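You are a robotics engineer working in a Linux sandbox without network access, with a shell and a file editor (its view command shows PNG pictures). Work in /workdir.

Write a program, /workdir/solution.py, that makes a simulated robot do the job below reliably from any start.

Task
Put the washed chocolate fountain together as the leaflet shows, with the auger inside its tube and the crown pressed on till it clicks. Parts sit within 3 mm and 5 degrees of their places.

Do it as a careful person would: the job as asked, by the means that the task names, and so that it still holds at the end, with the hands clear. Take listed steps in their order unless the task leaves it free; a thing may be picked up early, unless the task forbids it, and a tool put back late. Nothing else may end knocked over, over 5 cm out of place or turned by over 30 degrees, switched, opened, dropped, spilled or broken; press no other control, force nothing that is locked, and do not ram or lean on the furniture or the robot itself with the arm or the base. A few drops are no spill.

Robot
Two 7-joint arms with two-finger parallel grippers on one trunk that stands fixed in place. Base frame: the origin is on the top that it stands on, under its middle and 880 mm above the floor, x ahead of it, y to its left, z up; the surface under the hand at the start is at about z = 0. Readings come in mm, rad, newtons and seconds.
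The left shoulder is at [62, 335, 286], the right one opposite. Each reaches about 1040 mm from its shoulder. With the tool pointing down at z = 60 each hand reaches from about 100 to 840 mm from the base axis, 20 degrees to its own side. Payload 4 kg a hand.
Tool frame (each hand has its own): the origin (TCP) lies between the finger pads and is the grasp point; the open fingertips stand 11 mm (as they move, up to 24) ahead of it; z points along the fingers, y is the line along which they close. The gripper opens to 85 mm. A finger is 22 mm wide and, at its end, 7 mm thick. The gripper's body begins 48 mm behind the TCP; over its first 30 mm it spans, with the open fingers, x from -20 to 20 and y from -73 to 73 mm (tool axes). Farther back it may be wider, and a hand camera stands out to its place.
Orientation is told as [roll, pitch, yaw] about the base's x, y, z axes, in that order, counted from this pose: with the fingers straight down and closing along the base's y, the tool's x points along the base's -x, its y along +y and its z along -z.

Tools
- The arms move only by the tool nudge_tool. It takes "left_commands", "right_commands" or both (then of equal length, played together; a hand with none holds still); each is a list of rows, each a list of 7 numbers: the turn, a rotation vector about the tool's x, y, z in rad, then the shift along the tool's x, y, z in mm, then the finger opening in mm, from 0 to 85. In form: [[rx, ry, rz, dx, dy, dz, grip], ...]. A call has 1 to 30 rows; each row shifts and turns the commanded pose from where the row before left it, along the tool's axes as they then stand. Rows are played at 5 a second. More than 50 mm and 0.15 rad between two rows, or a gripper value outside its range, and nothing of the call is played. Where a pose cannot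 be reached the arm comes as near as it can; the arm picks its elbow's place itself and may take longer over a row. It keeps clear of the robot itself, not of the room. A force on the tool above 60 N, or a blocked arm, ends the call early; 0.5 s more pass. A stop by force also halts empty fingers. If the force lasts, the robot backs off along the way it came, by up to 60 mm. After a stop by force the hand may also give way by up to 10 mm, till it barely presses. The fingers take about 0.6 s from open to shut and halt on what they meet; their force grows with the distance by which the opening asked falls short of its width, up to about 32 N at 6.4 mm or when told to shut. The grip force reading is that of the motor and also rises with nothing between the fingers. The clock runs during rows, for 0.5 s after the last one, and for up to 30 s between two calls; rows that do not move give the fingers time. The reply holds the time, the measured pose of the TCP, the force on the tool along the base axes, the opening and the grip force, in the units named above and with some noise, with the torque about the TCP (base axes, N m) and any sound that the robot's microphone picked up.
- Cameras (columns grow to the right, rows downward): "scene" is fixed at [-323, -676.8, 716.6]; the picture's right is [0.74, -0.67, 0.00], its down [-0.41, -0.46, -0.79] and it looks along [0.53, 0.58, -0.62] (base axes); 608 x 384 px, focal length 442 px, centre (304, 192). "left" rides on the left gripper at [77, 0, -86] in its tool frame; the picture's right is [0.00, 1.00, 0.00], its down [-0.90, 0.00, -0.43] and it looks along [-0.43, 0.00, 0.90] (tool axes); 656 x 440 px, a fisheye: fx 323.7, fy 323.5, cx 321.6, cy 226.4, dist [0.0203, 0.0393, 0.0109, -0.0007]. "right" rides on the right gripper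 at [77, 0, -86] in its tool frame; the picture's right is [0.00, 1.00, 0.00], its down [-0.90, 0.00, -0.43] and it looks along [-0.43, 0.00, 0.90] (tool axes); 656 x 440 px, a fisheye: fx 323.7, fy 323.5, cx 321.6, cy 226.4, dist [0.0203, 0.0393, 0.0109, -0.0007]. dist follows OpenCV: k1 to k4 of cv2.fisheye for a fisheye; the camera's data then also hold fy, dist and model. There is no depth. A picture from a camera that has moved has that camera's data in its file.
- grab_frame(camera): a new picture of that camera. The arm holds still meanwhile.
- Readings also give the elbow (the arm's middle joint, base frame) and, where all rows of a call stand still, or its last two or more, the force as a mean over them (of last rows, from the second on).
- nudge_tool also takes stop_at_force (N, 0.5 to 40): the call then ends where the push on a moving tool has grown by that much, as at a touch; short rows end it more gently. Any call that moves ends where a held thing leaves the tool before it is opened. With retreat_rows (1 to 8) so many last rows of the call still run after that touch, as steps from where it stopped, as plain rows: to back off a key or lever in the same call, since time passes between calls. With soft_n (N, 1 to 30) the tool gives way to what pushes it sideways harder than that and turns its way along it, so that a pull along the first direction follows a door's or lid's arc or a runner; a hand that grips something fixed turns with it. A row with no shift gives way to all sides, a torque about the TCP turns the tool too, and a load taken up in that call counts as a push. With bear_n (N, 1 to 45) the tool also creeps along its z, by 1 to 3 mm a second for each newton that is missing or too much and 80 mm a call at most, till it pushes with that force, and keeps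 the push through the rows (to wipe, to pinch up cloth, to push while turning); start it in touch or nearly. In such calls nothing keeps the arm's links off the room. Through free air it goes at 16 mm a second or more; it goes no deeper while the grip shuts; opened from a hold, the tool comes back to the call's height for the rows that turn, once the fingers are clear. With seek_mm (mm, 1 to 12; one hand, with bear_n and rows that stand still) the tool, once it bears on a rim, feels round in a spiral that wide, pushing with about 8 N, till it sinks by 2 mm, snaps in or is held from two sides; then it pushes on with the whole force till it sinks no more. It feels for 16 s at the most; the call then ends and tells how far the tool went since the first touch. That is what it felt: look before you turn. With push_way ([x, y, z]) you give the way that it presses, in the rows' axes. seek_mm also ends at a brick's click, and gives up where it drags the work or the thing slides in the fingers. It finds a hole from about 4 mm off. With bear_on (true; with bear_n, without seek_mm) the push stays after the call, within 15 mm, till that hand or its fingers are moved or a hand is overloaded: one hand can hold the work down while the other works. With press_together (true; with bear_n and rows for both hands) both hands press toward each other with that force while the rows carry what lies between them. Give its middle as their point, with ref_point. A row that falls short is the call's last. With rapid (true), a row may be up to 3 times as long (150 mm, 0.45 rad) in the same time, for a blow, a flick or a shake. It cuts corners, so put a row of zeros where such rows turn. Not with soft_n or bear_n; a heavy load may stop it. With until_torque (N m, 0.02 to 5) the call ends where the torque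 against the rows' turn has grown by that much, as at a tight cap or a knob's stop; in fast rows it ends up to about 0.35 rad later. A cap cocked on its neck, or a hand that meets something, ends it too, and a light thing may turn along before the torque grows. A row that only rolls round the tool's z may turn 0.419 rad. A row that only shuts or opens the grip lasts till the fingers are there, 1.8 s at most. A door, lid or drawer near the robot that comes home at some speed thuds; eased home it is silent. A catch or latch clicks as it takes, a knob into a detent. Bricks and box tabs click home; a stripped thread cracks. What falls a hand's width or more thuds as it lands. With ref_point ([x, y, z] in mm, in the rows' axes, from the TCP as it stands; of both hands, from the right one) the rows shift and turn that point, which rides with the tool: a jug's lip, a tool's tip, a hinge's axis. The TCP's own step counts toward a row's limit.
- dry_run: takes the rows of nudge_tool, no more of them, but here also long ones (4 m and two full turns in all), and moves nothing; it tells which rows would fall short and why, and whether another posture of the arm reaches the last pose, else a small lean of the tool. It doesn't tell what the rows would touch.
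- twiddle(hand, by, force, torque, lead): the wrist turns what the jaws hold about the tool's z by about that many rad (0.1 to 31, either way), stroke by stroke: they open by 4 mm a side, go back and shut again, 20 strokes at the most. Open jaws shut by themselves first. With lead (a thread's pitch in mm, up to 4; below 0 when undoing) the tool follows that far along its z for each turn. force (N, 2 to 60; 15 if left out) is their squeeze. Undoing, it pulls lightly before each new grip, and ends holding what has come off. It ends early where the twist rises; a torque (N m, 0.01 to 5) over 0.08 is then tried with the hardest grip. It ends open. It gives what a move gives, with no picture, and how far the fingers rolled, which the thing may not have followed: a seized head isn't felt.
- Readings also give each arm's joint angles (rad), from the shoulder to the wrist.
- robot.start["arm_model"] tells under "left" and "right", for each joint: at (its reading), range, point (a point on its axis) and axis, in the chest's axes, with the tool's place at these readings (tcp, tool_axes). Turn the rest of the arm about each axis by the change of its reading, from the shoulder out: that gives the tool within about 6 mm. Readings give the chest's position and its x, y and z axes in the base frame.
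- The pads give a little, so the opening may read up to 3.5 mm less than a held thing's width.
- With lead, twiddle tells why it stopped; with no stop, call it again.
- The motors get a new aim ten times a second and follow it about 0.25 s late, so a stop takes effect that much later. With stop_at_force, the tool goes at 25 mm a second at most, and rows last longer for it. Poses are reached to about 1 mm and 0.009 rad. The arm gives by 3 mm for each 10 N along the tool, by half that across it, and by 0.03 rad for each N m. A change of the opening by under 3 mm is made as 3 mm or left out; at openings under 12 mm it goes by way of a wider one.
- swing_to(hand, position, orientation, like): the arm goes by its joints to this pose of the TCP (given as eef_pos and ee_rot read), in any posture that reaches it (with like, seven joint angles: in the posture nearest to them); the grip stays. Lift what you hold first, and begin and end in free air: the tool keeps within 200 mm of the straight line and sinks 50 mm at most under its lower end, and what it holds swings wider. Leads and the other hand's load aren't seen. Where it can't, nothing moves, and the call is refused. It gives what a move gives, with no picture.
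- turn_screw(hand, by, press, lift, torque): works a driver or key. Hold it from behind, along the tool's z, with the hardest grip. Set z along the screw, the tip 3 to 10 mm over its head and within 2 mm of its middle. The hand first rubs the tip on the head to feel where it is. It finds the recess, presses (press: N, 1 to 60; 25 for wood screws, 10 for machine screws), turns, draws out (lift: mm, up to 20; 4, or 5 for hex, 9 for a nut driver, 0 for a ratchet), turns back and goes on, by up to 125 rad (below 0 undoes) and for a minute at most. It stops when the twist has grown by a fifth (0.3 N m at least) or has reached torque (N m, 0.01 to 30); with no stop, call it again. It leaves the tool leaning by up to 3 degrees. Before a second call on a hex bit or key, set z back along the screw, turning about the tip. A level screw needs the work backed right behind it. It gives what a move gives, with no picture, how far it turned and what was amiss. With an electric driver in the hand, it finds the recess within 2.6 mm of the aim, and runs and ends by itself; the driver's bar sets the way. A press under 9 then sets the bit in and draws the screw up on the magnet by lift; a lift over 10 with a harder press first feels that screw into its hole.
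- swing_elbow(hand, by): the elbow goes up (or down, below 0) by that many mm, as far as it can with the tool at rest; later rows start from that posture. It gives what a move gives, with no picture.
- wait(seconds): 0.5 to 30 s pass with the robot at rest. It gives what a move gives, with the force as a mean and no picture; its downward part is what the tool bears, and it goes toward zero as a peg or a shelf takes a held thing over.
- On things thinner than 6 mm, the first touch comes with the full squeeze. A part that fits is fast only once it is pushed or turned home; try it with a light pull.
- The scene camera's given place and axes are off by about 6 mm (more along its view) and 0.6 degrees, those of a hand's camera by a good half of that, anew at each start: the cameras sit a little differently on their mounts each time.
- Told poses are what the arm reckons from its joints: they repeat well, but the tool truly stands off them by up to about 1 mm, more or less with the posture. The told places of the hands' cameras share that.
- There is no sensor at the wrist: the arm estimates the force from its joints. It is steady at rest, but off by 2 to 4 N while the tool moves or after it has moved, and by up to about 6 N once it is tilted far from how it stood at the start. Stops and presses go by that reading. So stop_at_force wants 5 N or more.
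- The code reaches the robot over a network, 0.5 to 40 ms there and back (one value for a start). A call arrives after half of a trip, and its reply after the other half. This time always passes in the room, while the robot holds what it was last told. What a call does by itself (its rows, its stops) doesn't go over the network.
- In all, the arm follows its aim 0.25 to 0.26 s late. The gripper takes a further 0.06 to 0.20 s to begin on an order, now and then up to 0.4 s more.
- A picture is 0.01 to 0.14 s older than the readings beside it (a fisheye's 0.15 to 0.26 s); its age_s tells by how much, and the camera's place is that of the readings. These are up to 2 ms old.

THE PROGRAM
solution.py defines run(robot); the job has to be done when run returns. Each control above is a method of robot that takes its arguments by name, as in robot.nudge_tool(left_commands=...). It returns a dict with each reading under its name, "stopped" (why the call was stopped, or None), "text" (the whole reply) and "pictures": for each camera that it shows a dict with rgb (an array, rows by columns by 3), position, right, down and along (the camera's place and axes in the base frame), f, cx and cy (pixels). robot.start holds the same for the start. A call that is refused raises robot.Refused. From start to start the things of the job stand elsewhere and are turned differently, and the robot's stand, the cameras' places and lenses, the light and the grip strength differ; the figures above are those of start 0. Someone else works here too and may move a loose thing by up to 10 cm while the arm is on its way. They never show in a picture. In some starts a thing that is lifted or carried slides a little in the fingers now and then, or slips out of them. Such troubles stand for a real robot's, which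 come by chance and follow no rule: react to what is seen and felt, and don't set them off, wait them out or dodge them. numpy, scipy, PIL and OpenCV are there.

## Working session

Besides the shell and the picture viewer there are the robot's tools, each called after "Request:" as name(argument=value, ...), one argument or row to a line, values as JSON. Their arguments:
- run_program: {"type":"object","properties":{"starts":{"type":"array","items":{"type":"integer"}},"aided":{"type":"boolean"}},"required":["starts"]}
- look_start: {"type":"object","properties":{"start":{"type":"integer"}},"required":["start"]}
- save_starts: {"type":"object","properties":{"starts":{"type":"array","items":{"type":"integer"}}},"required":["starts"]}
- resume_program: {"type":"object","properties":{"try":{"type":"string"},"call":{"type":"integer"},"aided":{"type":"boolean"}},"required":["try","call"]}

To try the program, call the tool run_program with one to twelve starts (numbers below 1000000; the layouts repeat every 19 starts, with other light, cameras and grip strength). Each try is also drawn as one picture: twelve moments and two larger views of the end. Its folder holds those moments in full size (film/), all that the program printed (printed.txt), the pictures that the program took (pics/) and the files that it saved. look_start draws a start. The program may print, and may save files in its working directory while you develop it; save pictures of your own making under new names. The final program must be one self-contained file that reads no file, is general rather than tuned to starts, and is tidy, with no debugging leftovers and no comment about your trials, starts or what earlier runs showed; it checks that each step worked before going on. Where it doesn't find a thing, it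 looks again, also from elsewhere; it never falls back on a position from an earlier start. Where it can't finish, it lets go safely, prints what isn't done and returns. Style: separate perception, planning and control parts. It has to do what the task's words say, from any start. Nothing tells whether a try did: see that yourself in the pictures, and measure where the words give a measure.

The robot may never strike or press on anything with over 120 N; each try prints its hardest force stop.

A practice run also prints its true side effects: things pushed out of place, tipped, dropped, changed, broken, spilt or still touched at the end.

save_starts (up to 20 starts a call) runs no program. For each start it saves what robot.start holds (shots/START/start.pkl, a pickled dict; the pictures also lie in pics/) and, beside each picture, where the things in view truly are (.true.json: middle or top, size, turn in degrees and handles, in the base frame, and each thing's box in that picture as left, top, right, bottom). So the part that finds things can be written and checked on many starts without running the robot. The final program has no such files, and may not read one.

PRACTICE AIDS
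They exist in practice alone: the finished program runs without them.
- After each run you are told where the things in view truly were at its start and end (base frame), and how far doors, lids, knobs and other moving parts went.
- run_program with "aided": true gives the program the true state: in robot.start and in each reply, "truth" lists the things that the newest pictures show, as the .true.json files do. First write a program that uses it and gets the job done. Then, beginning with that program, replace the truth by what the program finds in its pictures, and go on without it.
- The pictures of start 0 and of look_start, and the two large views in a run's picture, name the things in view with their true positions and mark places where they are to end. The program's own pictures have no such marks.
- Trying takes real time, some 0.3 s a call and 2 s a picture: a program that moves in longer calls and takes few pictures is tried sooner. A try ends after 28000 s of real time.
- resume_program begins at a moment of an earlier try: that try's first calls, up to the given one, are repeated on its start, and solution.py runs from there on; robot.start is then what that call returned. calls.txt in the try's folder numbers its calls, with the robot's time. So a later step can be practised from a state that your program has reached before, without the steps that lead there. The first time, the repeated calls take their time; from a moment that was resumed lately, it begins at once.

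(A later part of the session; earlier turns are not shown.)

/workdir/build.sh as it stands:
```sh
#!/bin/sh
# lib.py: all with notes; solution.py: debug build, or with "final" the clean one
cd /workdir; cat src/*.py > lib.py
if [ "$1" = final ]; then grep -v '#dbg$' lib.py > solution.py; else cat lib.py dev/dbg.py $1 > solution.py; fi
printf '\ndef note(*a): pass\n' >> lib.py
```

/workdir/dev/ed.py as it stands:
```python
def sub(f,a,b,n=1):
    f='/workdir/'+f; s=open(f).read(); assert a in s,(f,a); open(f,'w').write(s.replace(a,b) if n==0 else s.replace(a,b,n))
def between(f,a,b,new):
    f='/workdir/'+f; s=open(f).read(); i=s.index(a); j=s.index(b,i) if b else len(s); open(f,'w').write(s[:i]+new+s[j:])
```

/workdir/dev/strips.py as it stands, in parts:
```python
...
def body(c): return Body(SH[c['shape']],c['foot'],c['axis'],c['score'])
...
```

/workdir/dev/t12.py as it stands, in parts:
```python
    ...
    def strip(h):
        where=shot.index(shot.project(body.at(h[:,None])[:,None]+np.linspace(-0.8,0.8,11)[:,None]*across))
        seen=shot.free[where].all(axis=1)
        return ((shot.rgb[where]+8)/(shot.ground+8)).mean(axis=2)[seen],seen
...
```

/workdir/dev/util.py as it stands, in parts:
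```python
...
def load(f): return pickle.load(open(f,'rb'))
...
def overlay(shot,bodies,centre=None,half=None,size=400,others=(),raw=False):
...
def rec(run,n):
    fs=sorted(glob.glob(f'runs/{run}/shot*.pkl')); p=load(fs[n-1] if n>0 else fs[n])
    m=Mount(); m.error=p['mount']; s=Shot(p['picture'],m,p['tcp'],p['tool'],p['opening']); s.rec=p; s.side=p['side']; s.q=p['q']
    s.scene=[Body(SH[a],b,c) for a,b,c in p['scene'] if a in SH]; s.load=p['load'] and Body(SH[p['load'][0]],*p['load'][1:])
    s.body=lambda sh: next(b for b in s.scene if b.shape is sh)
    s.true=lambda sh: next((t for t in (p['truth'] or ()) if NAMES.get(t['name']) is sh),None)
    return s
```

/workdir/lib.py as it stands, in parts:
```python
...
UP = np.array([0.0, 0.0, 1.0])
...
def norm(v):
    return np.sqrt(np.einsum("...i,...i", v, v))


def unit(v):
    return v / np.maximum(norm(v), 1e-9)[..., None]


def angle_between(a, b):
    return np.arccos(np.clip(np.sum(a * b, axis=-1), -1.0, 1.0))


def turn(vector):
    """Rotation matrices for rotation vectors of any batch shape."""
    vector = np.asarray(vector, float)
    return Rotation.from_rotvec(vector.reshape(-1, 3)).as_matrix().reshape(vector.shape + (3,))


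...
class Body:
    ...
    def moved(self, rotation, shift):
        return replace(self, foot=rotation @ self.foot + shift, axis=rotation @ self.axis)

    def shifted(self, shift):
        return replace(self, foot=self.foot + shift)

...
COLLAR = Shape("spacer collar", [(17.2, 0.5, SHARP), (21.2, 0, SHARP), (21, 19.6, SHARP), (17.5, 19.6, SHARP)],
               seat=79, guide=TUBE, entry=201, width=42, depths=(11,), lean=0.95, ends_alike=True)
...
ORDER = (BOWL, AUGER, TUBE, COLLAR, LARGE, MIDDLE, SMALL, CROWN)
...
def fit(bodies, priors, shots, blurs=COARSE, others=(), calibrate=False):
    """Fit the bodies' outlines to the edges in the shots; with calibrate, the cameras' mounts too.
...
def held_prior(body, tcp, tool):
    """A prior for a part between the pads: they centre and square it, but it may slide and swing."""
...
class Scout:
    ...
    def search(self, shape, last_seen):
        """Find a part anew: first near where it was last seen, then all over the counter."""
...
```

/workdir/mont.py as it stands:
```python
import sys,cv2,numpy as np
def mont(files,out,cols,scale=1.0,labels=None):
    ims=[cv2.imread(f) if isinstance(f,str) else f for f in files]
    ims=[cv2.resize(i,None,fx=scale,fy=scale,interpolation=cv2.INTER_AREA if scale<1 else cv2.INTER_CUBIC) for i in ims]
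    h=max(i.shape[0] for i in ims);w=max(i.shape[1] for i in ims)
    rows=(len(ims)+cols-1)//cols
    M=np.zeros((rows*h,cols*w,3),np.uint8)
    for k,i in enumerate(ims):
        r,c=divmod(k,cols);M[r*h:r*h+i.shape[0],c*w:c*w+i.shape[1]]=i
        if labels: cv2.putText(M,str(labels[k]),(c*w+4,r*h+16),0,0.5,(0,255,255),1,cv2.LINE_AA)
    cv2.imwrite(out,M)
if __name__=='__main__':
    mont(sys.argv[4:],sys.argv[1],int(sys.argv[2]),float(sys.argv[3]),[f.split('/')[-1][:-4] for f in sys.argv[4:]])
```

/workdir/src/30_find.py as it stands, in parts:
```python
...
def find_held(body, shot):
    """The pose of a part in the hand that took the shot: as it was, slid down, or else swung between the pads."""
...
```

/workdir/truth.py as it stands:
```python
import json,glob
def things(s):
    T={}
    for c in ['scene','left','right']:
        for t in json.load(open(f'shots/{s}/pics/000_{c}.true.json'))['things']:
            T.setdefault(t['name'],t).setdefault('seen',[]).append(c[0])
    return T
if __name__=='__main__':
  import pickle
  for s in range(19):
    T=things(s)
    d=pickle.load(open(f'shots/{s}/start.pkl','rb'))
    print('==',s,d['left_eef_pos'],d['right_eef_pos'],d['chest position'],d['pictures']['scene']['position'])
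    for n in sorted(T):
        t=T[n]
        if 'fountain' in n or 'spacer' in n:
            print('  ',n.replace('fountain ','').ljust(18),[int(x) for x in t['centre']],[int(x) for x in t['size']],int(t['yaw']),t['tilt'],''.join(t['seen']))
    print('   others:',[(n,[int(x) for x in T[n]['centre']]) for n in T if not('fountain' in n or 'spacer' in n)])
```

```bash
cd /workdir && export OMP_NUM_THREADS=1; grep -n "def find_held" -A32 src/30_find.py; cat src/20_camera.py; python3 - <<'E'
import sys; sys.path.insert(0,'dev')
from util import *
ims=[]
for n in (44,45,46,47):
    s=rec('029_start73',n); c=s.load.moved(s.axes,s.tcp); print(s.true(COLLAR))
    ims.append(overlay(s,[c],c.middle,40,480,raw=True))
for n in (44,45,46,47):
    s=rec('029_start73',n); c=s.load.moved(s.axes,s.tcp); f=find_held(c,s)
    ims.append(overlay(s,[f],c.middle,40,480))
mont(ims,'v/c73.png',4)
E
```

```text
308:def find_held(body, shot):
309-    """The pose of a part in the hand that took the shot: as it was, slid down, or else swung between the pads."""
310-    def fitted(starts):
311-        return [fit([start], [held_prior(start, shot.tcp, shot.axes)], [shot])[0] for start in starts]
312-
313-    found = fitted(body.shifted(-slide * UP) for slide in body.shape.slides)
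314-    best = max(found, key=lambda b: b.score + 0.045 * (b is found[0]))
315-    if best.score > LIKELY - 0.05:
316-        return best
317-    axis = body.at(np.linspace(0, body.shape.height, 40)[:, None])
318-    x, _, z = ((axis - shot.tcp) @ shot.axes).T
319-    off_pads = np.maximum(np.maximum(np.abs(x) - 11, z - fingertip(body.shape.width)), 0)
320-    pivot = axis[off_pads == off_pads.min()].mean(axis=0)
321-    angles = np.arange(-11, 12) * 10 / max(0.7 * body.shape.height, 2 * body.shape.radius)
322-    found = fitted(body.moved(swing, pivot - swing @ pivot - slide * UP)
323-                   for swing in turn(np.outer(angles, shot.axes[:, 1])) for slide in (0, 7))
324-    found = fitted(sorted(found, key=lambda b: -b.score)[:3])
325-    return max([best, *(b for b in found if b.score > LIKELY)], key=lambda b: b.score)
326-
327-
328-def find_on_site(shape, site, shots):
329-    """The pose of a part on the fountain's axis: on its seat, or caught somewhere above it."""
330-    if not shots:
331-        return Body(shape, site.foot)
332-    starts = [Body(shape, site.at(height)) for height in np.arange(site.foot[2], site.entry + 3, 6)]
333-    found = []
334-    for start in starts:
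335-        found += fit([start], [near(start, 2, 2.5, 0.04)], shots, COARSE, site.stack)
336-        if found[0].score > SURE - 0.05 and site.holds(found[0]):
337-            break
338-    return max(found, key=lambda b: b.score + 0.08 * (b is found[0]))
339-
340-

# ======================================================================================
# Perception: pictures and the fitting of outlines
# ======================================================================================

class Mount:
    """How a hand's camera truly sits, against its told place: shift and turn in its own axes."""

    SPREAD = np.array([3.0, 3.0, 6.0, 0.006, 0.006, 0.006])

    def __init__(self):
        self.error = np.zeros(6)


class Shot:
    """One picture of a hand's camera, with the pose and opening of that hand."""

    def __init__(self, picture, mount, tcp, axes, opening):
        self.picture, self.mount, self.tcp, self.axes = picture, mount, tcp, axes
        self.told_axes = np.column_stack([picture[k] for k in ("right", "down", "along")])
        self.told_eye = np.asarray(picture["position"], float)
        self.rgb = cv2.GaussianBlur(np.asarray(picture["rgb"], np.float32), (0, 0), 0.7)
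        self.grad_u = cv2.Scharr(self.rgb, -1, 1, 0, scale=1 / 32)
        self.grad_v = cv2.Scharr(self.rgb, -1, 0, 1, scale=1 / 32)
        grain = np.percentile(np.sqrt(np.mean(self.grad_u ** 2 + self.grad_v ** 2, axis=2)), 30)
        self.faint = 1.1 * grain + 0.012 * cv2.GaussianBlur(self.rgb.mean(axis=2), (0, 0), 2.0)
        self.free = self._free_of_fingers(opening)
        self.carried = []                            # what the hand held, and so hid
        self.ground = np.median(self.rgb[self.free], axis=0) + 1     # the counter's colour, near enough

    @property
    def frame(self):
        return self.told_axes @ cv2.Rodrigues(self.mount.error[3:])[0]

    @property
    def eye(self):
        return self.told_eye + self.told_axes @ self.mount.error[:3]

    def project(self, points):
        """Pixels of points in the base frame, through the fisheye lens."""
        p = (points - self.eye.astype(points.dtype)) @ self.frame.astype(points.dtype)
        r = np.maximum(np.hypot(p[..., 0], p[..., 1]), 1e-6)
        theta = np.arctan2(r, p[..., 2])
        square = np.minimum(theta * theta, 2.5)
        k1, k2, k3, k4 = map(float, self.picture["dist"])
        scale = theta * (1 + square * (k1 + square * (k2 + square * (k3 + square * k4)))) / r
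        return np.stack([self.picture["cx"] + self.picture["f"] * p[..., 0] * scale,
                         self.picture["cy"] + self.picture["fy"] * p[..., 1] * scale], axis=-1)

    def _free_of_fingers(self, opening):
        free = np.zeros(self.rgb.shape[:2], np.uint8)
        free[3:-3, 3:-3] = 1
        half, tip = opening / 2, fingertip(opening)
        blocks = [((-12, 12), (half - 1, half + 9), (tip - 40, tip + 1)),
                  ((-11, 11), (half, half + 15), (tip - 40, tip - 12)),
                  ((-19, 19), (half - 3, half + 30), (tip - 62, tip - 38)),
                  ((-19, 19), (half + 10, half / 2 + 56), (-70, tip - 52)),
                  ((-20, 20), (0, 73), (-75, -51))]
        for (xs, ys, zs), sign in itertools.product(blocks, (1, -1)):
            corners = np.array(list(itertools.product(xs, np.linspace(*ys, 4) * sign, zs)), float)
            pixels = self.project(self.tcp + corners @ self.axes.T)
            cv2.fillConvexPoly(free, cv2.convexHull(np.round(pixels).astype(np.int32)), 0)
        return cv2.erode(free, np.ones((5, 5), np.uint8)).astype(bool)

    def index(self, pixels):
        rows, columns = self.free.shape
        return (np.clip(pixels[..., 1] + 0.5, 0, rows - 1).astype(np.int32),
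                np.clip(pixels[..., 0] + 0.5, 0, columns - 1).astype(np.int32))

    def shows(self, points):
        return self.free[self.index(self.project(points))]

    def sees(self, points, others):
        """Which of these points of one thing show, past the hand, its load and the other things."""
        seen = self.shows(points)
        for other in [*others, *self.carried]:
            if seen.any() and norm(np.cross(other.middle - self.eye, unit(points.mean(axis=0) - self.eye))) < 190:
                seen &= ~other.shape.hides(other.local(points), other.local(self.eye))
        return seen

    def edges_across(self, pixels, normals, reach):
        """Offsets along each normal, and the strength (0 to 1) of the edge that peaks at each."""
        steps = np.arange(-reach - 0.5, reach + 0.6, 0.5)
        where = (pixels[:, None] + steps[:, None] * normals[:, None]).astype(np.float32)
        g_u, g_v, faint = (cv2.remap(image, where, None, cv2.INTER_CUBIC)
                           for image in (self.grad_u, self.grad_v, self.faint))
        n_u, n_v = normals[:, 0, None, None], normals[:, 1, None, None]
        across = np.sqrt(np.mean((g_u * n_u + g_v * n_v) ** 2, axis=2))
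        along = np.sqrt(np.mean((g_v * n_u - g_u * n_v) ** 2, axis=2))
        left, mid, right = across[:, :-2], across[:, 1:-1], across[:, 2:]
        peak = (mid >= left) & (mid > right)
        offset = steps[1:-1] + 0.25 * (right - left) / np.maximum(2 * mid - left - right, 1e-6) * peak
        contrast = (mid / np.maximum(faint[:, 1:-1], 0.1)) ** 2
        aligned = 1 / (1 + (along[:, 1:-1] / (0.4 * mid + 1e-6)) ** 4)
        return offset, peak * aligned * contrast / (contrast + 3.0)


class Sighting:
    """The edge points of one body that one picture should show."""

    def __init__(self, body, shot, others=()):
        self.shot = shot
        range_ = norm(body.middle - shot.eye)
        points, tangents = body.shape.edges(body.local(shot.eye), range_ / 110)
        seen = shot.sees(body.foot + points @ basis(body.axis).T, others)
        self.points, self.tangents = points[seen], tangents[seen]

    def match(self, body, shift, blur):
        """For each point: its place, how its pixel crosses the edge as it moves, miss, weight."""
        frame = basis(body.axis)
        world = body.foot + self.points @ frame.T - shift
        pixels = self.shot.project(world)
        slope = np.stack([self.shot.project(world + 0.1 * e) - pixels for e in np.eye(3)], axis=-1) / 0.1
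        along = unit(apply(slope, self.tangents @ frame.T))
        normals = along[:, ::-1] * [1, -1]
        offset, strength = self.shot.edges_across(pixels, normals, np.ceil(2.5 * blur))
        pull = strength * np.exp(-0.5 * (offset / blur) ** 2)
        total = pull.sum(axis=1)
        miss = (pull * offset).sum(axis=1) / np.maximum(total, 1e-6)
        return world, apply(transposed(slope), normals), miss, pull.max(axis=1)


def near(body, sideways, upward, tilt):
    """A prior that holds a body near its present pose, with these standard deviations."""
    spread = np.array([sideways, sideways, upward])
    return lambda b: np.r_[(b.middle - body.middle) / spread, (b.axis - body.axis) / tilt]


def nudged(body, step):
    """The body shifted by step[:3] and turned about its middle by step[3:]."""
    axis = unit(body.axis + basis(body.axis)[:, :2] @ step[3:5])
    return replace(body, foot=body.middle + step[:3] - axis * body.shape.height / 2, axis=axis)


FINE = (1.6, 1.3, 1.0, 1.0, 0.8, 0.8)
COARSE = (4.0, 3.5, 3.0, 2.5, 2.0) + FINE


def fit(bodies, priors, shots, blurs=COARSE, others=(), calibrate=False):
    """Fit the bodies' outlines to the edges in the shots; with calibrate, the cameras' mounts too.

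    Each shot but the last may stand off its told place a little, as the arm's readings do.
    Returns the bodies, each with the share of its edges that were found as its score.
    """
    bodies = list(bodies)
    mounts = list({id(s.mount): s.mount for s in shots}.values()) if calibrate else []
    first_shot = 5 * len(bodies)
    first_mount = first_shot + 3 * len(shots)
    size = first_mount + 6 * len(mounts)
    shifts = np.zeros((len(shots), 3))
    play = np.repeat([0.5] * (len(shots) - 1) + [0.5 if calibrate else 0.01], 3)
    for round_, blur in enumerate(blurs):
        if round_ % 4 == 0:
            sightings = [(i, j, Sighting(body, shot, [*others, *bodies[:i], *bodies[i + 1:]]))
                         for i, body in enumerate(bodies) for j, shot in enumerate(shots)
                         if angle_between(unit(body.middle - shot.eye), shot.frame[:, 2]) < 1.2]
            sightings = [entry for entry in sightings if len(entry[2].points) >= 8]
        normal, gradient = np.zeros((size, size)), np.zeros(size)
        found, expected = np.zeros(len(bodies)), np.zeros(len(bodies))

        def add(columns, jacobian, miss, weight):
            weighted = jacobian.T * weight
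            normal[np.ix_(columns, columns)] += weighted @ jacobian
            gradient[columns] += weighted @ miss

        for i, j, sighting in sightings:
            body, shot = bodies[i], shots[j]
            world, slope, miss, weight = sighting.match(body, shifts[j], blur)
            lever = np.cross(world - body.middle, slope)
            blocks = [slope, lever @ np.cross(body.axis, basis(body.axis)[:, :2].T).T, -slope]
            columns = [*range(5 * i, 5 * i + 5), *range(first_shot + 3 * j, first_shot + 3 * j + 3)]
            if calibrate:
                blocks += [-slope @ shot.frame, -np.cross(world - shot.eye, slope) @ shot.frame]
                k = first_mount + 6 * mounts.index(shot.mount)
                columns += range(k, k + 6)
            add(columns, np.hstack(blocks), miss, weight * min(1, 40 / len(weight)) / (1.0 + blur ** 2))
            found[i] += weight.sum()
            expected[i] += len(weight)
        for i, (body, prior) in enumerate(zip(bodies, priors)):
            value = prior(body)
            jacobian = np.column_stack([prior(nudged(body, 1e-4 * e)) - value for e in np.eye(5)]) / 1e-4
            add(list(range(5 * i, 5 * i + 5)), jacobian, -value, 1.0)
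        add(list(range(first_shot, first_mount)), np.eye(len(play)), -shifts.ravel(), play ** -2)
        for k, mount in enumerate(mounts):
            add(list(range(first_mount + 6 * k, first_mount + 6 * k + 6)), np.eye(6), -mount.error,
                Mount.SPREAD ** -2)
        step = np.linalg.solve(normal + 1e-6 * np.eye(size), gradient)
        bodies = [replace(nudged(body, step[5 * i:5 * i + 5]), score=found[i] / (expected[i] + 12))
                  for i, body in enumerate(bodies)]
        shifts += step[first_shot:first_mount].reshape(-1, 3)
        for k, mount in enumerate(mounts):
            mount.error = mount.error + step[first_mount + 6 * k:first_mount + 6 * k + 6]
    return bodies

{'name': 'spacer collar', 'centre': [234.0, 427.0, 118.0], 'size': [42.0, 42.0, 20.0], 'yaw': 45.0, 'tilt': 0, 'foot_top_z': [108.0, 128.0]}
{'name': 'spacer collar', 'centre': [207.0, 33.0, 228.0], 'size': [42.0, 42.0, 20.0], 'yaw': 134.0, 'tilt': 4, 'foot_top_z': [216.0, 240.0]}
{'name': 'spacer collar', 'centre': [274.0, 34.0, 231.0], 'size': [42.0, 42.0, 20.0], 'yaw': 134.0, 'tilt': 4, 'foot_top_z': [219.0, 242.0]}
{'name': 'spacer collar', 'centre': [274.0, 34.0, 214.0], 'size': [42.0, 42.0, 20.0], 'yaw': 134.0, 'tilt': 3, 'foot_top_z': [203.0, 226.0]}
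```

View /workdir/v/c73.png

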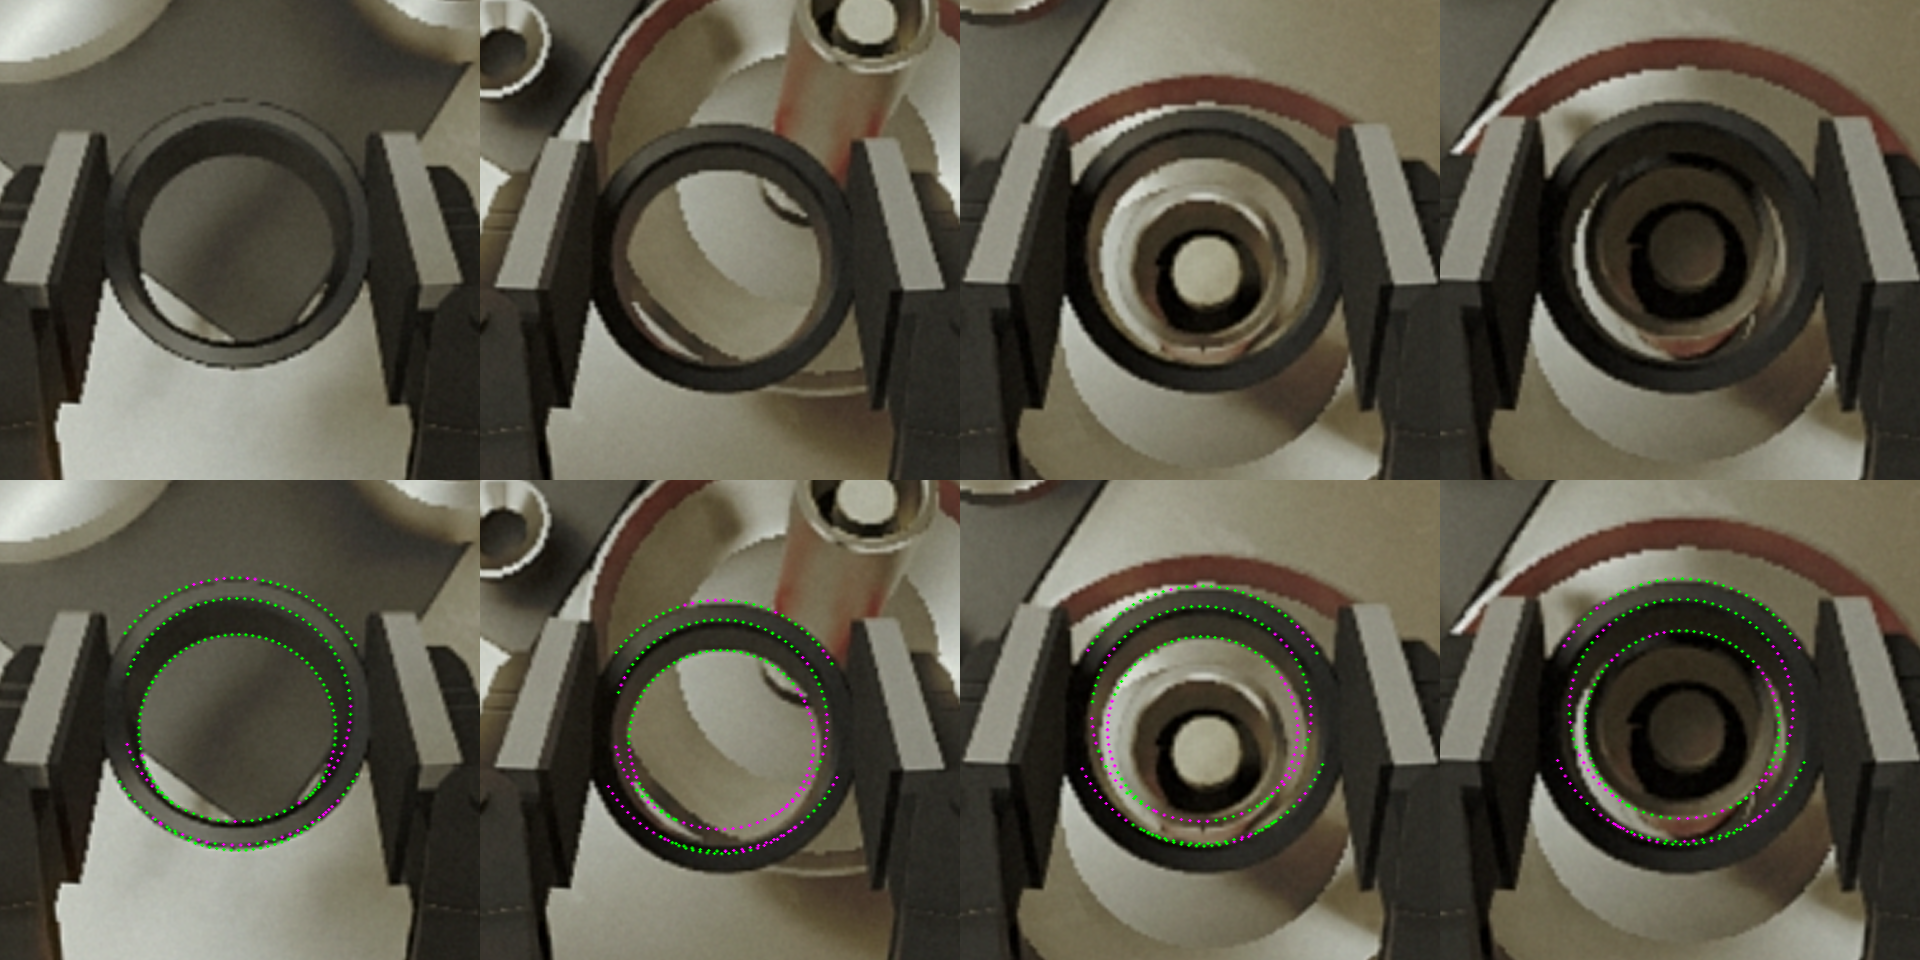

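```bash
cd /workdir && export OMP_NUM_THREADS=1; grep -n "def held_prior" -A14 src/30_find.py; grep -n "slides" src/10_shapes.py; grep -n "LIKELY =\|LIKELY," src/30_find.py | head -3; ls dev; cat runs/02[0-9]*/log.txt | grep -E '^[0-9]+ load' | python3 -c "
import sys,re,collections,numpy as np
R=collections.defaultdict(list)
for l in sys.stdin:
    m=re.search(r'<(\w+) ([\d.]+) \S+ t([\d.]+) err\[(\S+?)\](?: T(\d+))?> change \[(\S+?)\] \[(\S+?)\]',l)
    if m: R[m[1]].append([float(m[2]),float(m[3]),*map(float,m[4].split(',')),float(m[5] or 0),*map(float,m[6].split(',')),*map(float,m[7].split(','))])
for k,v in R.items():
    v=np.array(v); e=np.hypot(v[:,2],v[:,3]); ch=np.linalg.norm(v[:,6:9],axis=1)
    print(k,len(v),'score',np.percentile(v[:,0],[1,10,50]).round(2),'exy',np.percentile(e,[50,90,99]).round(1),'ez',np.percentile(np.abs(v[:,4]),[50,90,99]).round(1),'n ez>5',(np.abs(v[:,4])>5).sum(),'change>3',(ch>3).sum())
"
```

```text
298:def held_prior(body, tcp, tool):
299-    """A prior for a part between the pads: they centre and square it, but it may slide and swing."""
300-    grip = (tcp + 15 * tool[:, 2] - body.foot) @ body.axis
301-
302-    def prior(b):
303-        shift, swing = (b.at(grip) - body.at(grip)) @ tool, (b.axis - body.axis) @ tool
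304-        return np.r_[shift / [1.5, 1.0, 1.5], swing / [0.04, 0.01, 0.04]]
305-    return prior
306-
307-
308-def find_held(body, shot):
309-    """The pose of a part in the hand that took the shot: as it was, slid down, or else swung between the pads."""
310-    def fitted(starts):
311-        return [fit([start], [held_prior(start, shot.tcp, shot.axes)], [shot])[0] for start in starts]
312-
16:        self.ends_alike, self.blind_leans, self.slides, self.slack = False, (), (0, 4, 8, 12), 3.0
11:SURE, CLEAR, LIKELY = 0.5, 0.4, 0.33             # shares of a part's edges that have to be found
base.py
cam.py
cands.py
crop.py
d8.py
dbg.py
dims.py
drops.py
e1.py
e2.py
e3.py
e4.py
e5.py
e6.py
e7.py
e8.py
ed.py
fakes.py
feat.py
joint.py
kin0.py
mkres.py
p1.py
p10.py
p11.py
p12.py
p13.py
p14.py
p15.py
p16.py
p17.py
p18.py
p19.py
p2.py
p20.py
p21.py
p22.py
p23.py
p24.py
p25.py
p26.py
p27.py
p28.py
p29.py
p3.py
p30.py
p31.py
p32.py
p4.py
p5.py
p6.py
p7.py
p8.py
p9.py
plan.py
res.py
scan.py
slides.py
solution_026.py
src_028
strips.py
sum.sh
t1.py
t10.py
t11.py
t12.py
t13.py
t14.py
t15.py
t16.py
t17.py
t18.py
t19.py
t2.py
t20.py
t21.py
t22.py
t23.py
t3.py
t30.py
t31.py
t32.py
t33.py
t4.py
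t5.py
t6.py
t7.py
t8.py
t84.py
t9.py
t_load.py
t_still.py
tbeak.py
tcarry.py
tdet.py
tdet2.py
tdrop.py
tmap.py
tplan.py
tplan2.py
tplan3.py
troute.py
undef.py
util.py
v1.py
v2.py
v3.py
v4.py
v5.py
v6.py
v7.py
v8.py
vhand.py
bow 140 score [0.46 0.5  0.56] exy [1.  1.9 2.3] ez [0.5 1.  1.2] n ez>5 0 change>3 3
aug 142 score [0.36 0.41 0.51] exy [1.1 1.8 2.9] ez [0.4 1.3 2.8] n ez>5 0 change>3 0
tub 215 score [0.31 0.39 0.48] exy [1.1 2.2 3.8] ez [0.6 1.6 2.2] n ez>5 0 change>3 7
spa 157 score [0.12 0.43 0.6 ] exy [1.2 3.4 7. ] ez [ 0.8  6.9 12.3] n ez>5 21 change>3 3
lar 135 score [0.4  0.47 0.53] exy [0.9 1.6 2. ] ez [0.4 1.1 2.1] n ez>5 0 change>3 4
mid 144 score [0.4  0.45 0.51] exy [1.  1.7 2.4] ez [0.5 1.1 2.7] n ez>5 1 change>3 2
sma 134 score [0.45 0.48 0.54] exy [0.9 1.8 2.8] ez [0.4 1.2 2.1] n ez>5 0 change>3 1
cro 133 score [0.38 0.47 0.59] exy [1.  1.9 2.6] ez [1.4 2.2 3. ] n ez>5 1 change>3 0
```

```bash
cd /workdir && export OMP_NUM_THREADS=1; cat dev/slides.py | head -40; cat dev/t_load.py | head -50; for f in runs/0[12][0-9]*/log.txt; do grep -E '^[0-9]+ load' $f | python3 -c "
import sys,re,numpy as np
for l in sys.stdin:
    m=re.search(r'change \[(\S+?)\] \[(\S+?)\]',l)
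    if m and (np.linalg.norm(list(map(float,m[1].split(','))))>3 or np.linalg.norm(list(map(float,m[2].split(','))))>4): print('$(basename $(dirname $f))',l.strip()[:140])
"; done
```

```text
from util import *
for run in sys.argv[1:]:
    print('==',run); prev=None
    for n,f in enumerate(sorted(glob.glob(f'runs/{run}/shot*.pkl')),1):
        p=load(f)
        if not p['load']: prev=None; continue
        sh=SH[p['load'][0]]; t=next((t for t in p['truth'] or () if NAMES.get(t['name']) is sh),None)
        if not t: continue
        c=(np.array(t['centre'])-p['tcp'])@p['tool']; b=Body(sh,*p['load'][1:])
        d=c-b.middle
        if norm(d)>3 or (prev is not None and norm(c-prev)>3): print(n,sh.name,'true in tool',c.round(1),'believed',b.middle.round(1),'T',t['tilt'],'op',p['opening'],'since last',None if prev is None else (c-prev).round(1))
        prev=c
from util import *
from multiprocessing import Pool
def one(a):
    run,n=a; s=rec(run,n)
    if not s.load: return None
    t=s.true(s.load.shape)
    if not t: return None
    c=s.load.moved(s.axes,s.tcp); out=[]
    for slide in (0,4,8,12):
        b=c.shifted(-slide*UP)
        f,=fit([b],[held_prior(b,s.tcp,s.axes)],[s])
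        out.append((f.score,f.middle-t['centre']))
    k=int(np.argmax([o[0] for o in out]))
    return f"{run[2:]} {n} {c.shape.name[:5]} prior dz {(c.middle-t['centre'])[2]:.1f} best {k} "+' '.join(f'{o[0]:.2f}/{o[1][2]:.1f}' for o in out)+f' {out[k][1].round(1)}',k,abs((c.middle-t['centre'])[2])
jobs=[(r,n) for r in sys.argv[1:] for n in range(1,len(glob.glob(f'runs/{r}/shot*.pkl'))+1)]
with Pool(4) as p: R=[r for r in p.map(one,jobs) if r]
print(len(R))
for r in R:
    if r[1] or r[2]>2.4: print(r[0])
012_start12 208 load <bow 0.54 [283.7,12.7,80.9] t1.6 err[0.7,-2.3,1.9] T1> change [-2.4,0.0,2.6] [1.3,0.1,0.2]
012_start12 469 load <cro 0.37 [263.6,184.3,117.5] t1.5 err[0.6,2.3,6.5]> change [1.6,1.3,2.5] [-1.1,0.0,-0.2]
017_start11 159 load <bow 0.54 [289.5,13.4,106.0] t0.1 err[0.5,-0.6,1.0]> change [-0.4,-0.2,3.7] [-0.0,0.0,-0.0]
017_start12 154 load <tub 0.40 [169.5,-345.9,243.9] t1.1 err[0.5,0.1,0.9]> change [1.4,-0.1,3.1] [-0.6,0.0,-1.1]
017_start12 191 load <bow 0.55 [285.2,14.5,104.1] t0.3 err[0.2,-1.5,0.1] T1> change [-1.4,-0.0,6.3] [-0.1,0.1,-0.0]
017_start16 230 load <tub 0.51 [341.3,-538.0,116.7] t87.6 err[-1.7,0.0,0.7] T88> change [5.5,3.0,9.0] [-1.2,-0.5,-2.0]
019_start1 194 load <bow 0.61 [272.9,42.9,106.1] t0.2 err[0.9,0.9,1.1]> change [-2.0,0.4,3.7] [0.3,0.1,0.1]
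019_start8 460 load <aug 0.62 [290.9,-417.8,174.1] t3.3 err[-1.1,-0.8,1.1] T3> change [2.2,-1.4,6.2] [-1.7,0.7,-2.8]
019_start8 483 load <aug 0.34 [287.8,-421.4,175.8] t2.3 err[-1.2,-2.4,-0.2] T1> change [-5.0,-0.1,-1.4] [2.3,-0.4,0.5]
019_start8 490 load <aug 0.52 [257.6,48.3,174.9] t2.5 err[-0.4,0.3,-0.1] T2> change [4.8,0.5,1.5] [-2.3,-0.1,-0.5]
020_start21 299 load <lar 0.49 [337.4,14.8,227.1] t1.3 err[0.4,-0.2,-0.9] T2> change [-1.7,-0.4,2.6] [0.7,0.1,0.5]
020_start25 174 load <tub 0.42 [362.1,-278.4,180.4] t1.4 err[1.1,-0.4,-0.6] T1> change [-2.3,0.1,-2.4] [1.2,-0.2,0.5]
021_start29 757 load <sma 0.57 [280.5,33.3,225.4] t1.9 err[0.5,1.3,-0.6] T4> change [-2.0,0.1,4.0] [-1.7,-0.0,-1.1]
021_start33 130 load <bow 0.58 [347.2,-24.1,105.6] t0.9 err[0.2,-0.1,0.6] T1> change [-2.3,-0.3,3.7] [-0.6,-0.0,-0.3]
025_start36 103 load <bow 0.53 [215.4,209.7,116.8] t0.9 err[0.4,0.7,-0.2]> change [-1.1,1.0,6.4] [-0.8,-0.2,-0.3]
025_start38 649 load <mid 0.51 [296.8,44.7,234.9] t6.3 err[-0.2,-0.3,0.9] T8> change [-2.8,-0.6,-2.0] [4.2,-0.0,3.2]
025_start50 172 load <bow 0.60 [286.0,17.7,106.4] t0.1 err[0.0,-0.3,0.4]> change [-1.5,0.6,4.2] [0.0,-0.1,0.0]
027_start42 455 load <lar 0.56 [265.6,167.8,230.6] t1.2 err[-1.4,-0.2,-0.4] T1> change [-2.8,0.1,2.1] [-1.0,0.1,-0.6]
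027_start42 870 load <tub 0.47 [294.2,79.6,285.0] t0.2 err[0.2,0.6,-0.0] T180> change [4.1,-0.0,0.9] [-1.4,-0.1,-0.6]
027_start42 1126 load <lar 0.57 [267.8,169.6,228.5] t0.6 err[-1.2,-0.4,-0.5] T1> change [-3.7,0.4,3.0] [0.4,-0.0,0.3]
027_start65 295 load <tub 0.54 [276.0,-434.3,175.6] t2.7 err[-1.0,-1.3,0.6] T3> change [-0.6,0.1,5.0] [-1.2,0.1,-2.0]
029_start73 304 load <tub 0.38 [291.6,-225.3,181.1] t1.0 err[1.6,-1.3,0.1]> change [2.4,1.8,0.4] [-0.4,-0.2,-0.7]
029_start73 343 load <tub 0.49 [232.8,-46.3,284.7] t0.7 err[0.8,-0.3,-1.3]> change [2.3,2.5,0.8] [-0.2,-0.3,-0.1]
029_start73 403 load <spa 0.44 [208.2,34.4,220.8] t0.9 err[1.2,1.4,-7.2] T4> change [-6.2,-0.0,4.9] [-0.6,-0.0,-0.7]
029_start73 406 load <spa 0.49 [276.5,35.8,220.0] t1.1 err[2.5,1.8,-11.0] T4> change [-2.6,0.2,3.3] [-0.4,-0.0,-0.4]
029_start73 547 load <mid 0.50 [228.8,115.0,231.5] t0.5 err[-0.2,-0.0,-0.5]> change [-0.6,0.9,3.6] [-0.6,-0.1,-0.4]
029_start84 332 load <tub 0.52 [319.0,-59.5,174.5] t0.6 err[-1.0,0.5,-0.5] T1> change [-4.2,0.4,1.0] [-0.2,-0.4,-0.4]
029_start84 433 load <spa 0.50 [289.5,106.8,220.7] t0.9 err[-0.5,-0.2,-0.3] T1> change [-4.2,-0.2,0.8] [0.5,0.1,0.6]
029_start84 485 load <lar 0.48 [221.7,174.4,229.7] t1.0 err[-1.3,-0.6,0.7] T1> change [-4.4,-1.0,2.2] [0.9,0.3,0.6]
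029_start87 205 load <tub 0.58 [286.9,-194.7,180.8] t0.6 err[-1.1,0.3,0.8]> change [1.6,-3.3,1.0] [-0.0,0.4,-0.0]
```

```bash
cd /workdir && export OMP_NUM_THREADS=1; cat > dev/theld.py <<'E'
# find_held from a prior that is off by a slide in the pads' plane
from util import *
import lib,collections
from multiprocessing import Pool
def variant(offsets,bonus=0.045,again=False):
    def f(body,shot):
        def fitted(starts): return [fit([s],[held_prior(s,shot.tcp,shot.axes)],[shot])[0] for s in starts]
        across=unit(np.cross(shot.axes[:,1],UP))
        found=fitted(body.shifted(a*across-d*UP) for a,d in offsets(body.shape))
        return max(found,key=lambda b:b.score+bonus*(b is found[0]))
    return f
V={'old':variant(lambda sh:[(0,d) for d in sh.slides]),
   'A':variant(lambda sh:[(0,d) for d in sh.slides]+[(a,d) for a in (-3.5,3.5) for d in sh.slides[:2]]),
   'B':variant(lambda sh:[(0,d) for d in sh.slides]+[(a,0) for a in (-4,4)]),
   'C':variant(lambda sh:[(a,d) for a in (0,-3.5,3.5) for d in sh.slides]),
   }
def one(a):
    run,n=a; p=load(f'runs/{run}/shot{n:03d}.pkl')
    if not p['load']: return []
    s=rec(run,n); t=s.true(s.load.shape)
    if not t: return []
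    c=s.load.moved(s.axes,s.tcp); ref=find_held(c,s)
    if norm(ref.middle-t['centre'])>2.8 or ref.score<0.3: return []
    rng=np.random.default_rng(n*1000+int(run.split('start')[1])); out=[]
    across=unit(np.cross(s.axes[:,1],UP))
    for kind in ('none','any'):
        a=rng.uniform(-1.4,1.4); d=rng.uniform(2,7)*(np.sin(a)*across-np.cos(a)*UP)*(kind=='any')
        sw=turn(s.axes[:,1]*rng.uniform(-0.06,0.06)*(kind=='any')); piv=s.tcp+15*s.axes[:,2]
        prior=ref.moved(sw,piv-sw@piv-d) if kind=='any' else c
        for k,f in V.items():
            b=f(prior,s); e=b.foot-ref.foot
            out.append((ref.shape.name,kind,k,norm(e[:2]),abs(e[2]),np.degrees(angle_between(b.axis,ref.axis))))
    return out
if __name__=='__main__':
    runs=[r.split('/')[1] for p in sys.argv[1:] for r in sorted(glob.glob(f'runs/{p}*'))]
    jobs=[(r,n) for r in runs for n in range(1,len(glob.glob(f'runs/{r}/shot*.pkl'))+1)]
    with Pool(2) as P: R=sum(P.map(one,jobs,8),[])
    D=collections.defaultdict(list)
    for r in R: D[r[:3]].append(r[3:])
    for sh in ORDER:
        for kind in ('none','any'):
            print(f'{sh.name[:6]:6s} {kind:4s}',' | '.join(f"{k} n{len(v)} xy>1.2:{(v[:,0]>1.2).sum()} xy>2.5:{(v[:,0]>2.5).sum()} z>4:{(v[:,1]>4).sum()}" for k in V for v in [np.array(D[sh.name,kind,k]).reshape(-1,3)]))
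E
time python3 dev/theld.py 029 027 025
```

```text
bowl   none old n62 xy>1.2:0 xy>2.5:0 z>4:0 | A n62 xy>1.2:0 xy>2.5:0 z>4:0 | B n62 xy>1.2:0 xy>2.5:0 z>4:0 | C n62 xy>1.2:0 xy>2.5:0 z>4:0
bowl   any  old n62 xy>1.2:16 xy>2.5:7 z>4:1 | A n62 xy>1.2:1 xy>2.5:0 z>4:0 | B n62 xy>1.2:1 xy>2.5:0 z>4:0 | C n62 xy>1.2:1 xy>2.5:0 z>4:0
auger  none old n64 xy>1.2:0 xy>2.5:0 z>4:0 | A n64 xy>1.2:0 xy>2.5:0 z>4:0 | B n64 xy>1.2:0 xy>2.5:0 z>4:0 | C n64 xy>1.2:0 xy>2.5:0 z>4:0
auger  any  old n64 xy>1.2:10 xy>2.5:9 z>4:15 | A n64 xy>1.2:5 xy>2.5:5 z>4:14 | B n64 xy>1.2:3 xy>2.5:3 z>4:12 | C n64 xy>1.2:5 xy>2.5:5 z>4:14
tube   none old n114 xy>1.2:0 xy>2.5:0 z>4:0 | A n114 xy>1.2:0 xy>2.5:0 z>4:0 | B n114 xy>1.2:0 xy>2.5:0 z>4:0 | C n114 xy>1.2:0 xy>2.5:0 z>4:0
tube   any  old n114 xy>1.2:27 xy>2.5:20 z>4:8 | A n114 xy>1.2:9 xy>2.5:6 z>4:1 | B n114 xy>1.2:17 xy>2.5:13 z>4:3 | C n114 xy>1.2:8 xy>2.5:6 z>4:2
spacer none old n66 xy>1.2:0 xy>2.5:0 z>4:0 | A n66 xy>1.2:0 xy>2.5:0 z>4:0 | B n66 xy>1.2:0 xy>2.5:0 z>4:0 | C n66 xy>1.2:0 xy>2.5:0 z>4:0
spacer any  old n66 xy>1.2:18 xy>2.5:11 z>4:15 | A n66 xy>1.2:1 xy>2.5:0 z>4:1 | B n66 xy>1.2:2 xy>2.5:0 z>4:1 | C n66 xy>1.2:1 xy>2.5:0 z>4:1
large  none old n67 xy>1.2:0 xy>2.5:0 z>4:0 | A n67 xy>1.2:0 xy>2.5:0 z>4:0 | B n67 xy>1.2:0 xy>2.5:0 z>4:0 | C n67 xy>1.2:0 xy>2.5:0 z>4:0
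large  any  old n67 xy>1.2:23 xy>2.5:11 z>4:4 | A n67 xy>1.2:3 xy>2.5:0 z>4:1 | B n67 xy>1.2:5 xy>2.5:0 z>4:2 | C n67 xy>1.2:3 xy>2.5:0 z>4:2
middle none old n67 xy>1.2:0 xy>2.5:0 z>4:0 | A n67 xy>1.2:0 xy>2.5:0 z>4:0 | B n67 xy>1.2:0 xy>2.5:0 z>4:0 | C n67 xy>1.2:0 xy>2.5:0 z>4:0
middle any  old n67 xy>1.2:27 xy>2.5:15 z>4:10 | A n67 xy>1.2:4 xy>2.5:0 z>4:0 | B n67 xy>1.2:2 xy>2.5:0 z>4:0 | C n67 xy>1.2:4 xy>2.5:0 z>4:0
small  none old n65 xy>1.2:0 xy>2.5:0 z>4:0 | A n65 xy>1.2:0 xy>2.5:0 z>4:0 | B n65 xy>1.2:0 xy>2.5:0 z>4:0 | C n65 xy>1.2:0 xy>2.5:0 z>4:0
small  any  old n65 xy>1.2:28 xy>2.5:23 z>4:17 | A n65 xy>1.2:4 xy>2.5:3 z>4:2 | B n65 xy>1.2:2 xy>2.5:2 z>4:2 | C n65 xy>1.2:5 xy>2.5:3 z>4:3
crown  none old n59 xy>1.2:0 xy>2.5:0 z>4:0 | A n59 xy>1.2:0 xy>2.5:0 z>4:0 | B n59 xy>1.2:0 xy>2.5:0 z>4:0 | C n59 xy>1.2:0 xy>2.5:0 z>4:0
crown  any  old n59 xy>1.2:22 xy>2.5:8 z>4:6 | A n59 xy>1.2:5 xy>2.5:0 z>4:0 | B n59 xy>1.2:14 xy>2.5:1 z>4:1 | C n59 xy>1.2:5 xy>2.5:0 z>4:0
real	6m21.953s
user	12m34.102s
sys	0m1.510s
```

```bash
cd /workdir && export OMP_NUM_THREADS=1; cat > dev/p33.py <<'E'
from ed import *
sub('src/30_find.py','''"""The pose of a part in the hand that took the shot: as it was, slid down, or else swung between the pads."""''','''"""The pose of a part in the hand that took the shot: as it was, slid, or else swung between the pads."""''')
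sub('src/30_find.py','''    found = fitted(body.shifted(-slide * UP) for slide in body.shape.slides)
''','''    slides, across = body.shape.slides, 3.5 * unit(np.cross(shot.axes[:, 1], UP))
    found = fitted(body.shifted(side * across - slide * UP)
                   for side in (0, -1, 1) for slide in (slides[:2] if side else slides))
''')
E
cd dev && python3 p33.py && cd .. && ./build.sh && python3 - <<'E'
import cv2,sys
sys.path.insert(0,'/workdir')
from mont import mont
ns=['153','158','161','164','171','220','239','241','244','253']
mont([cv2.imread(f'runs/028_start71/pics/{n}_right.png')[130:370,200:440] for n in ns],'v/c71.png',5,1.6,ns)
E
```

```text
(no output)
```

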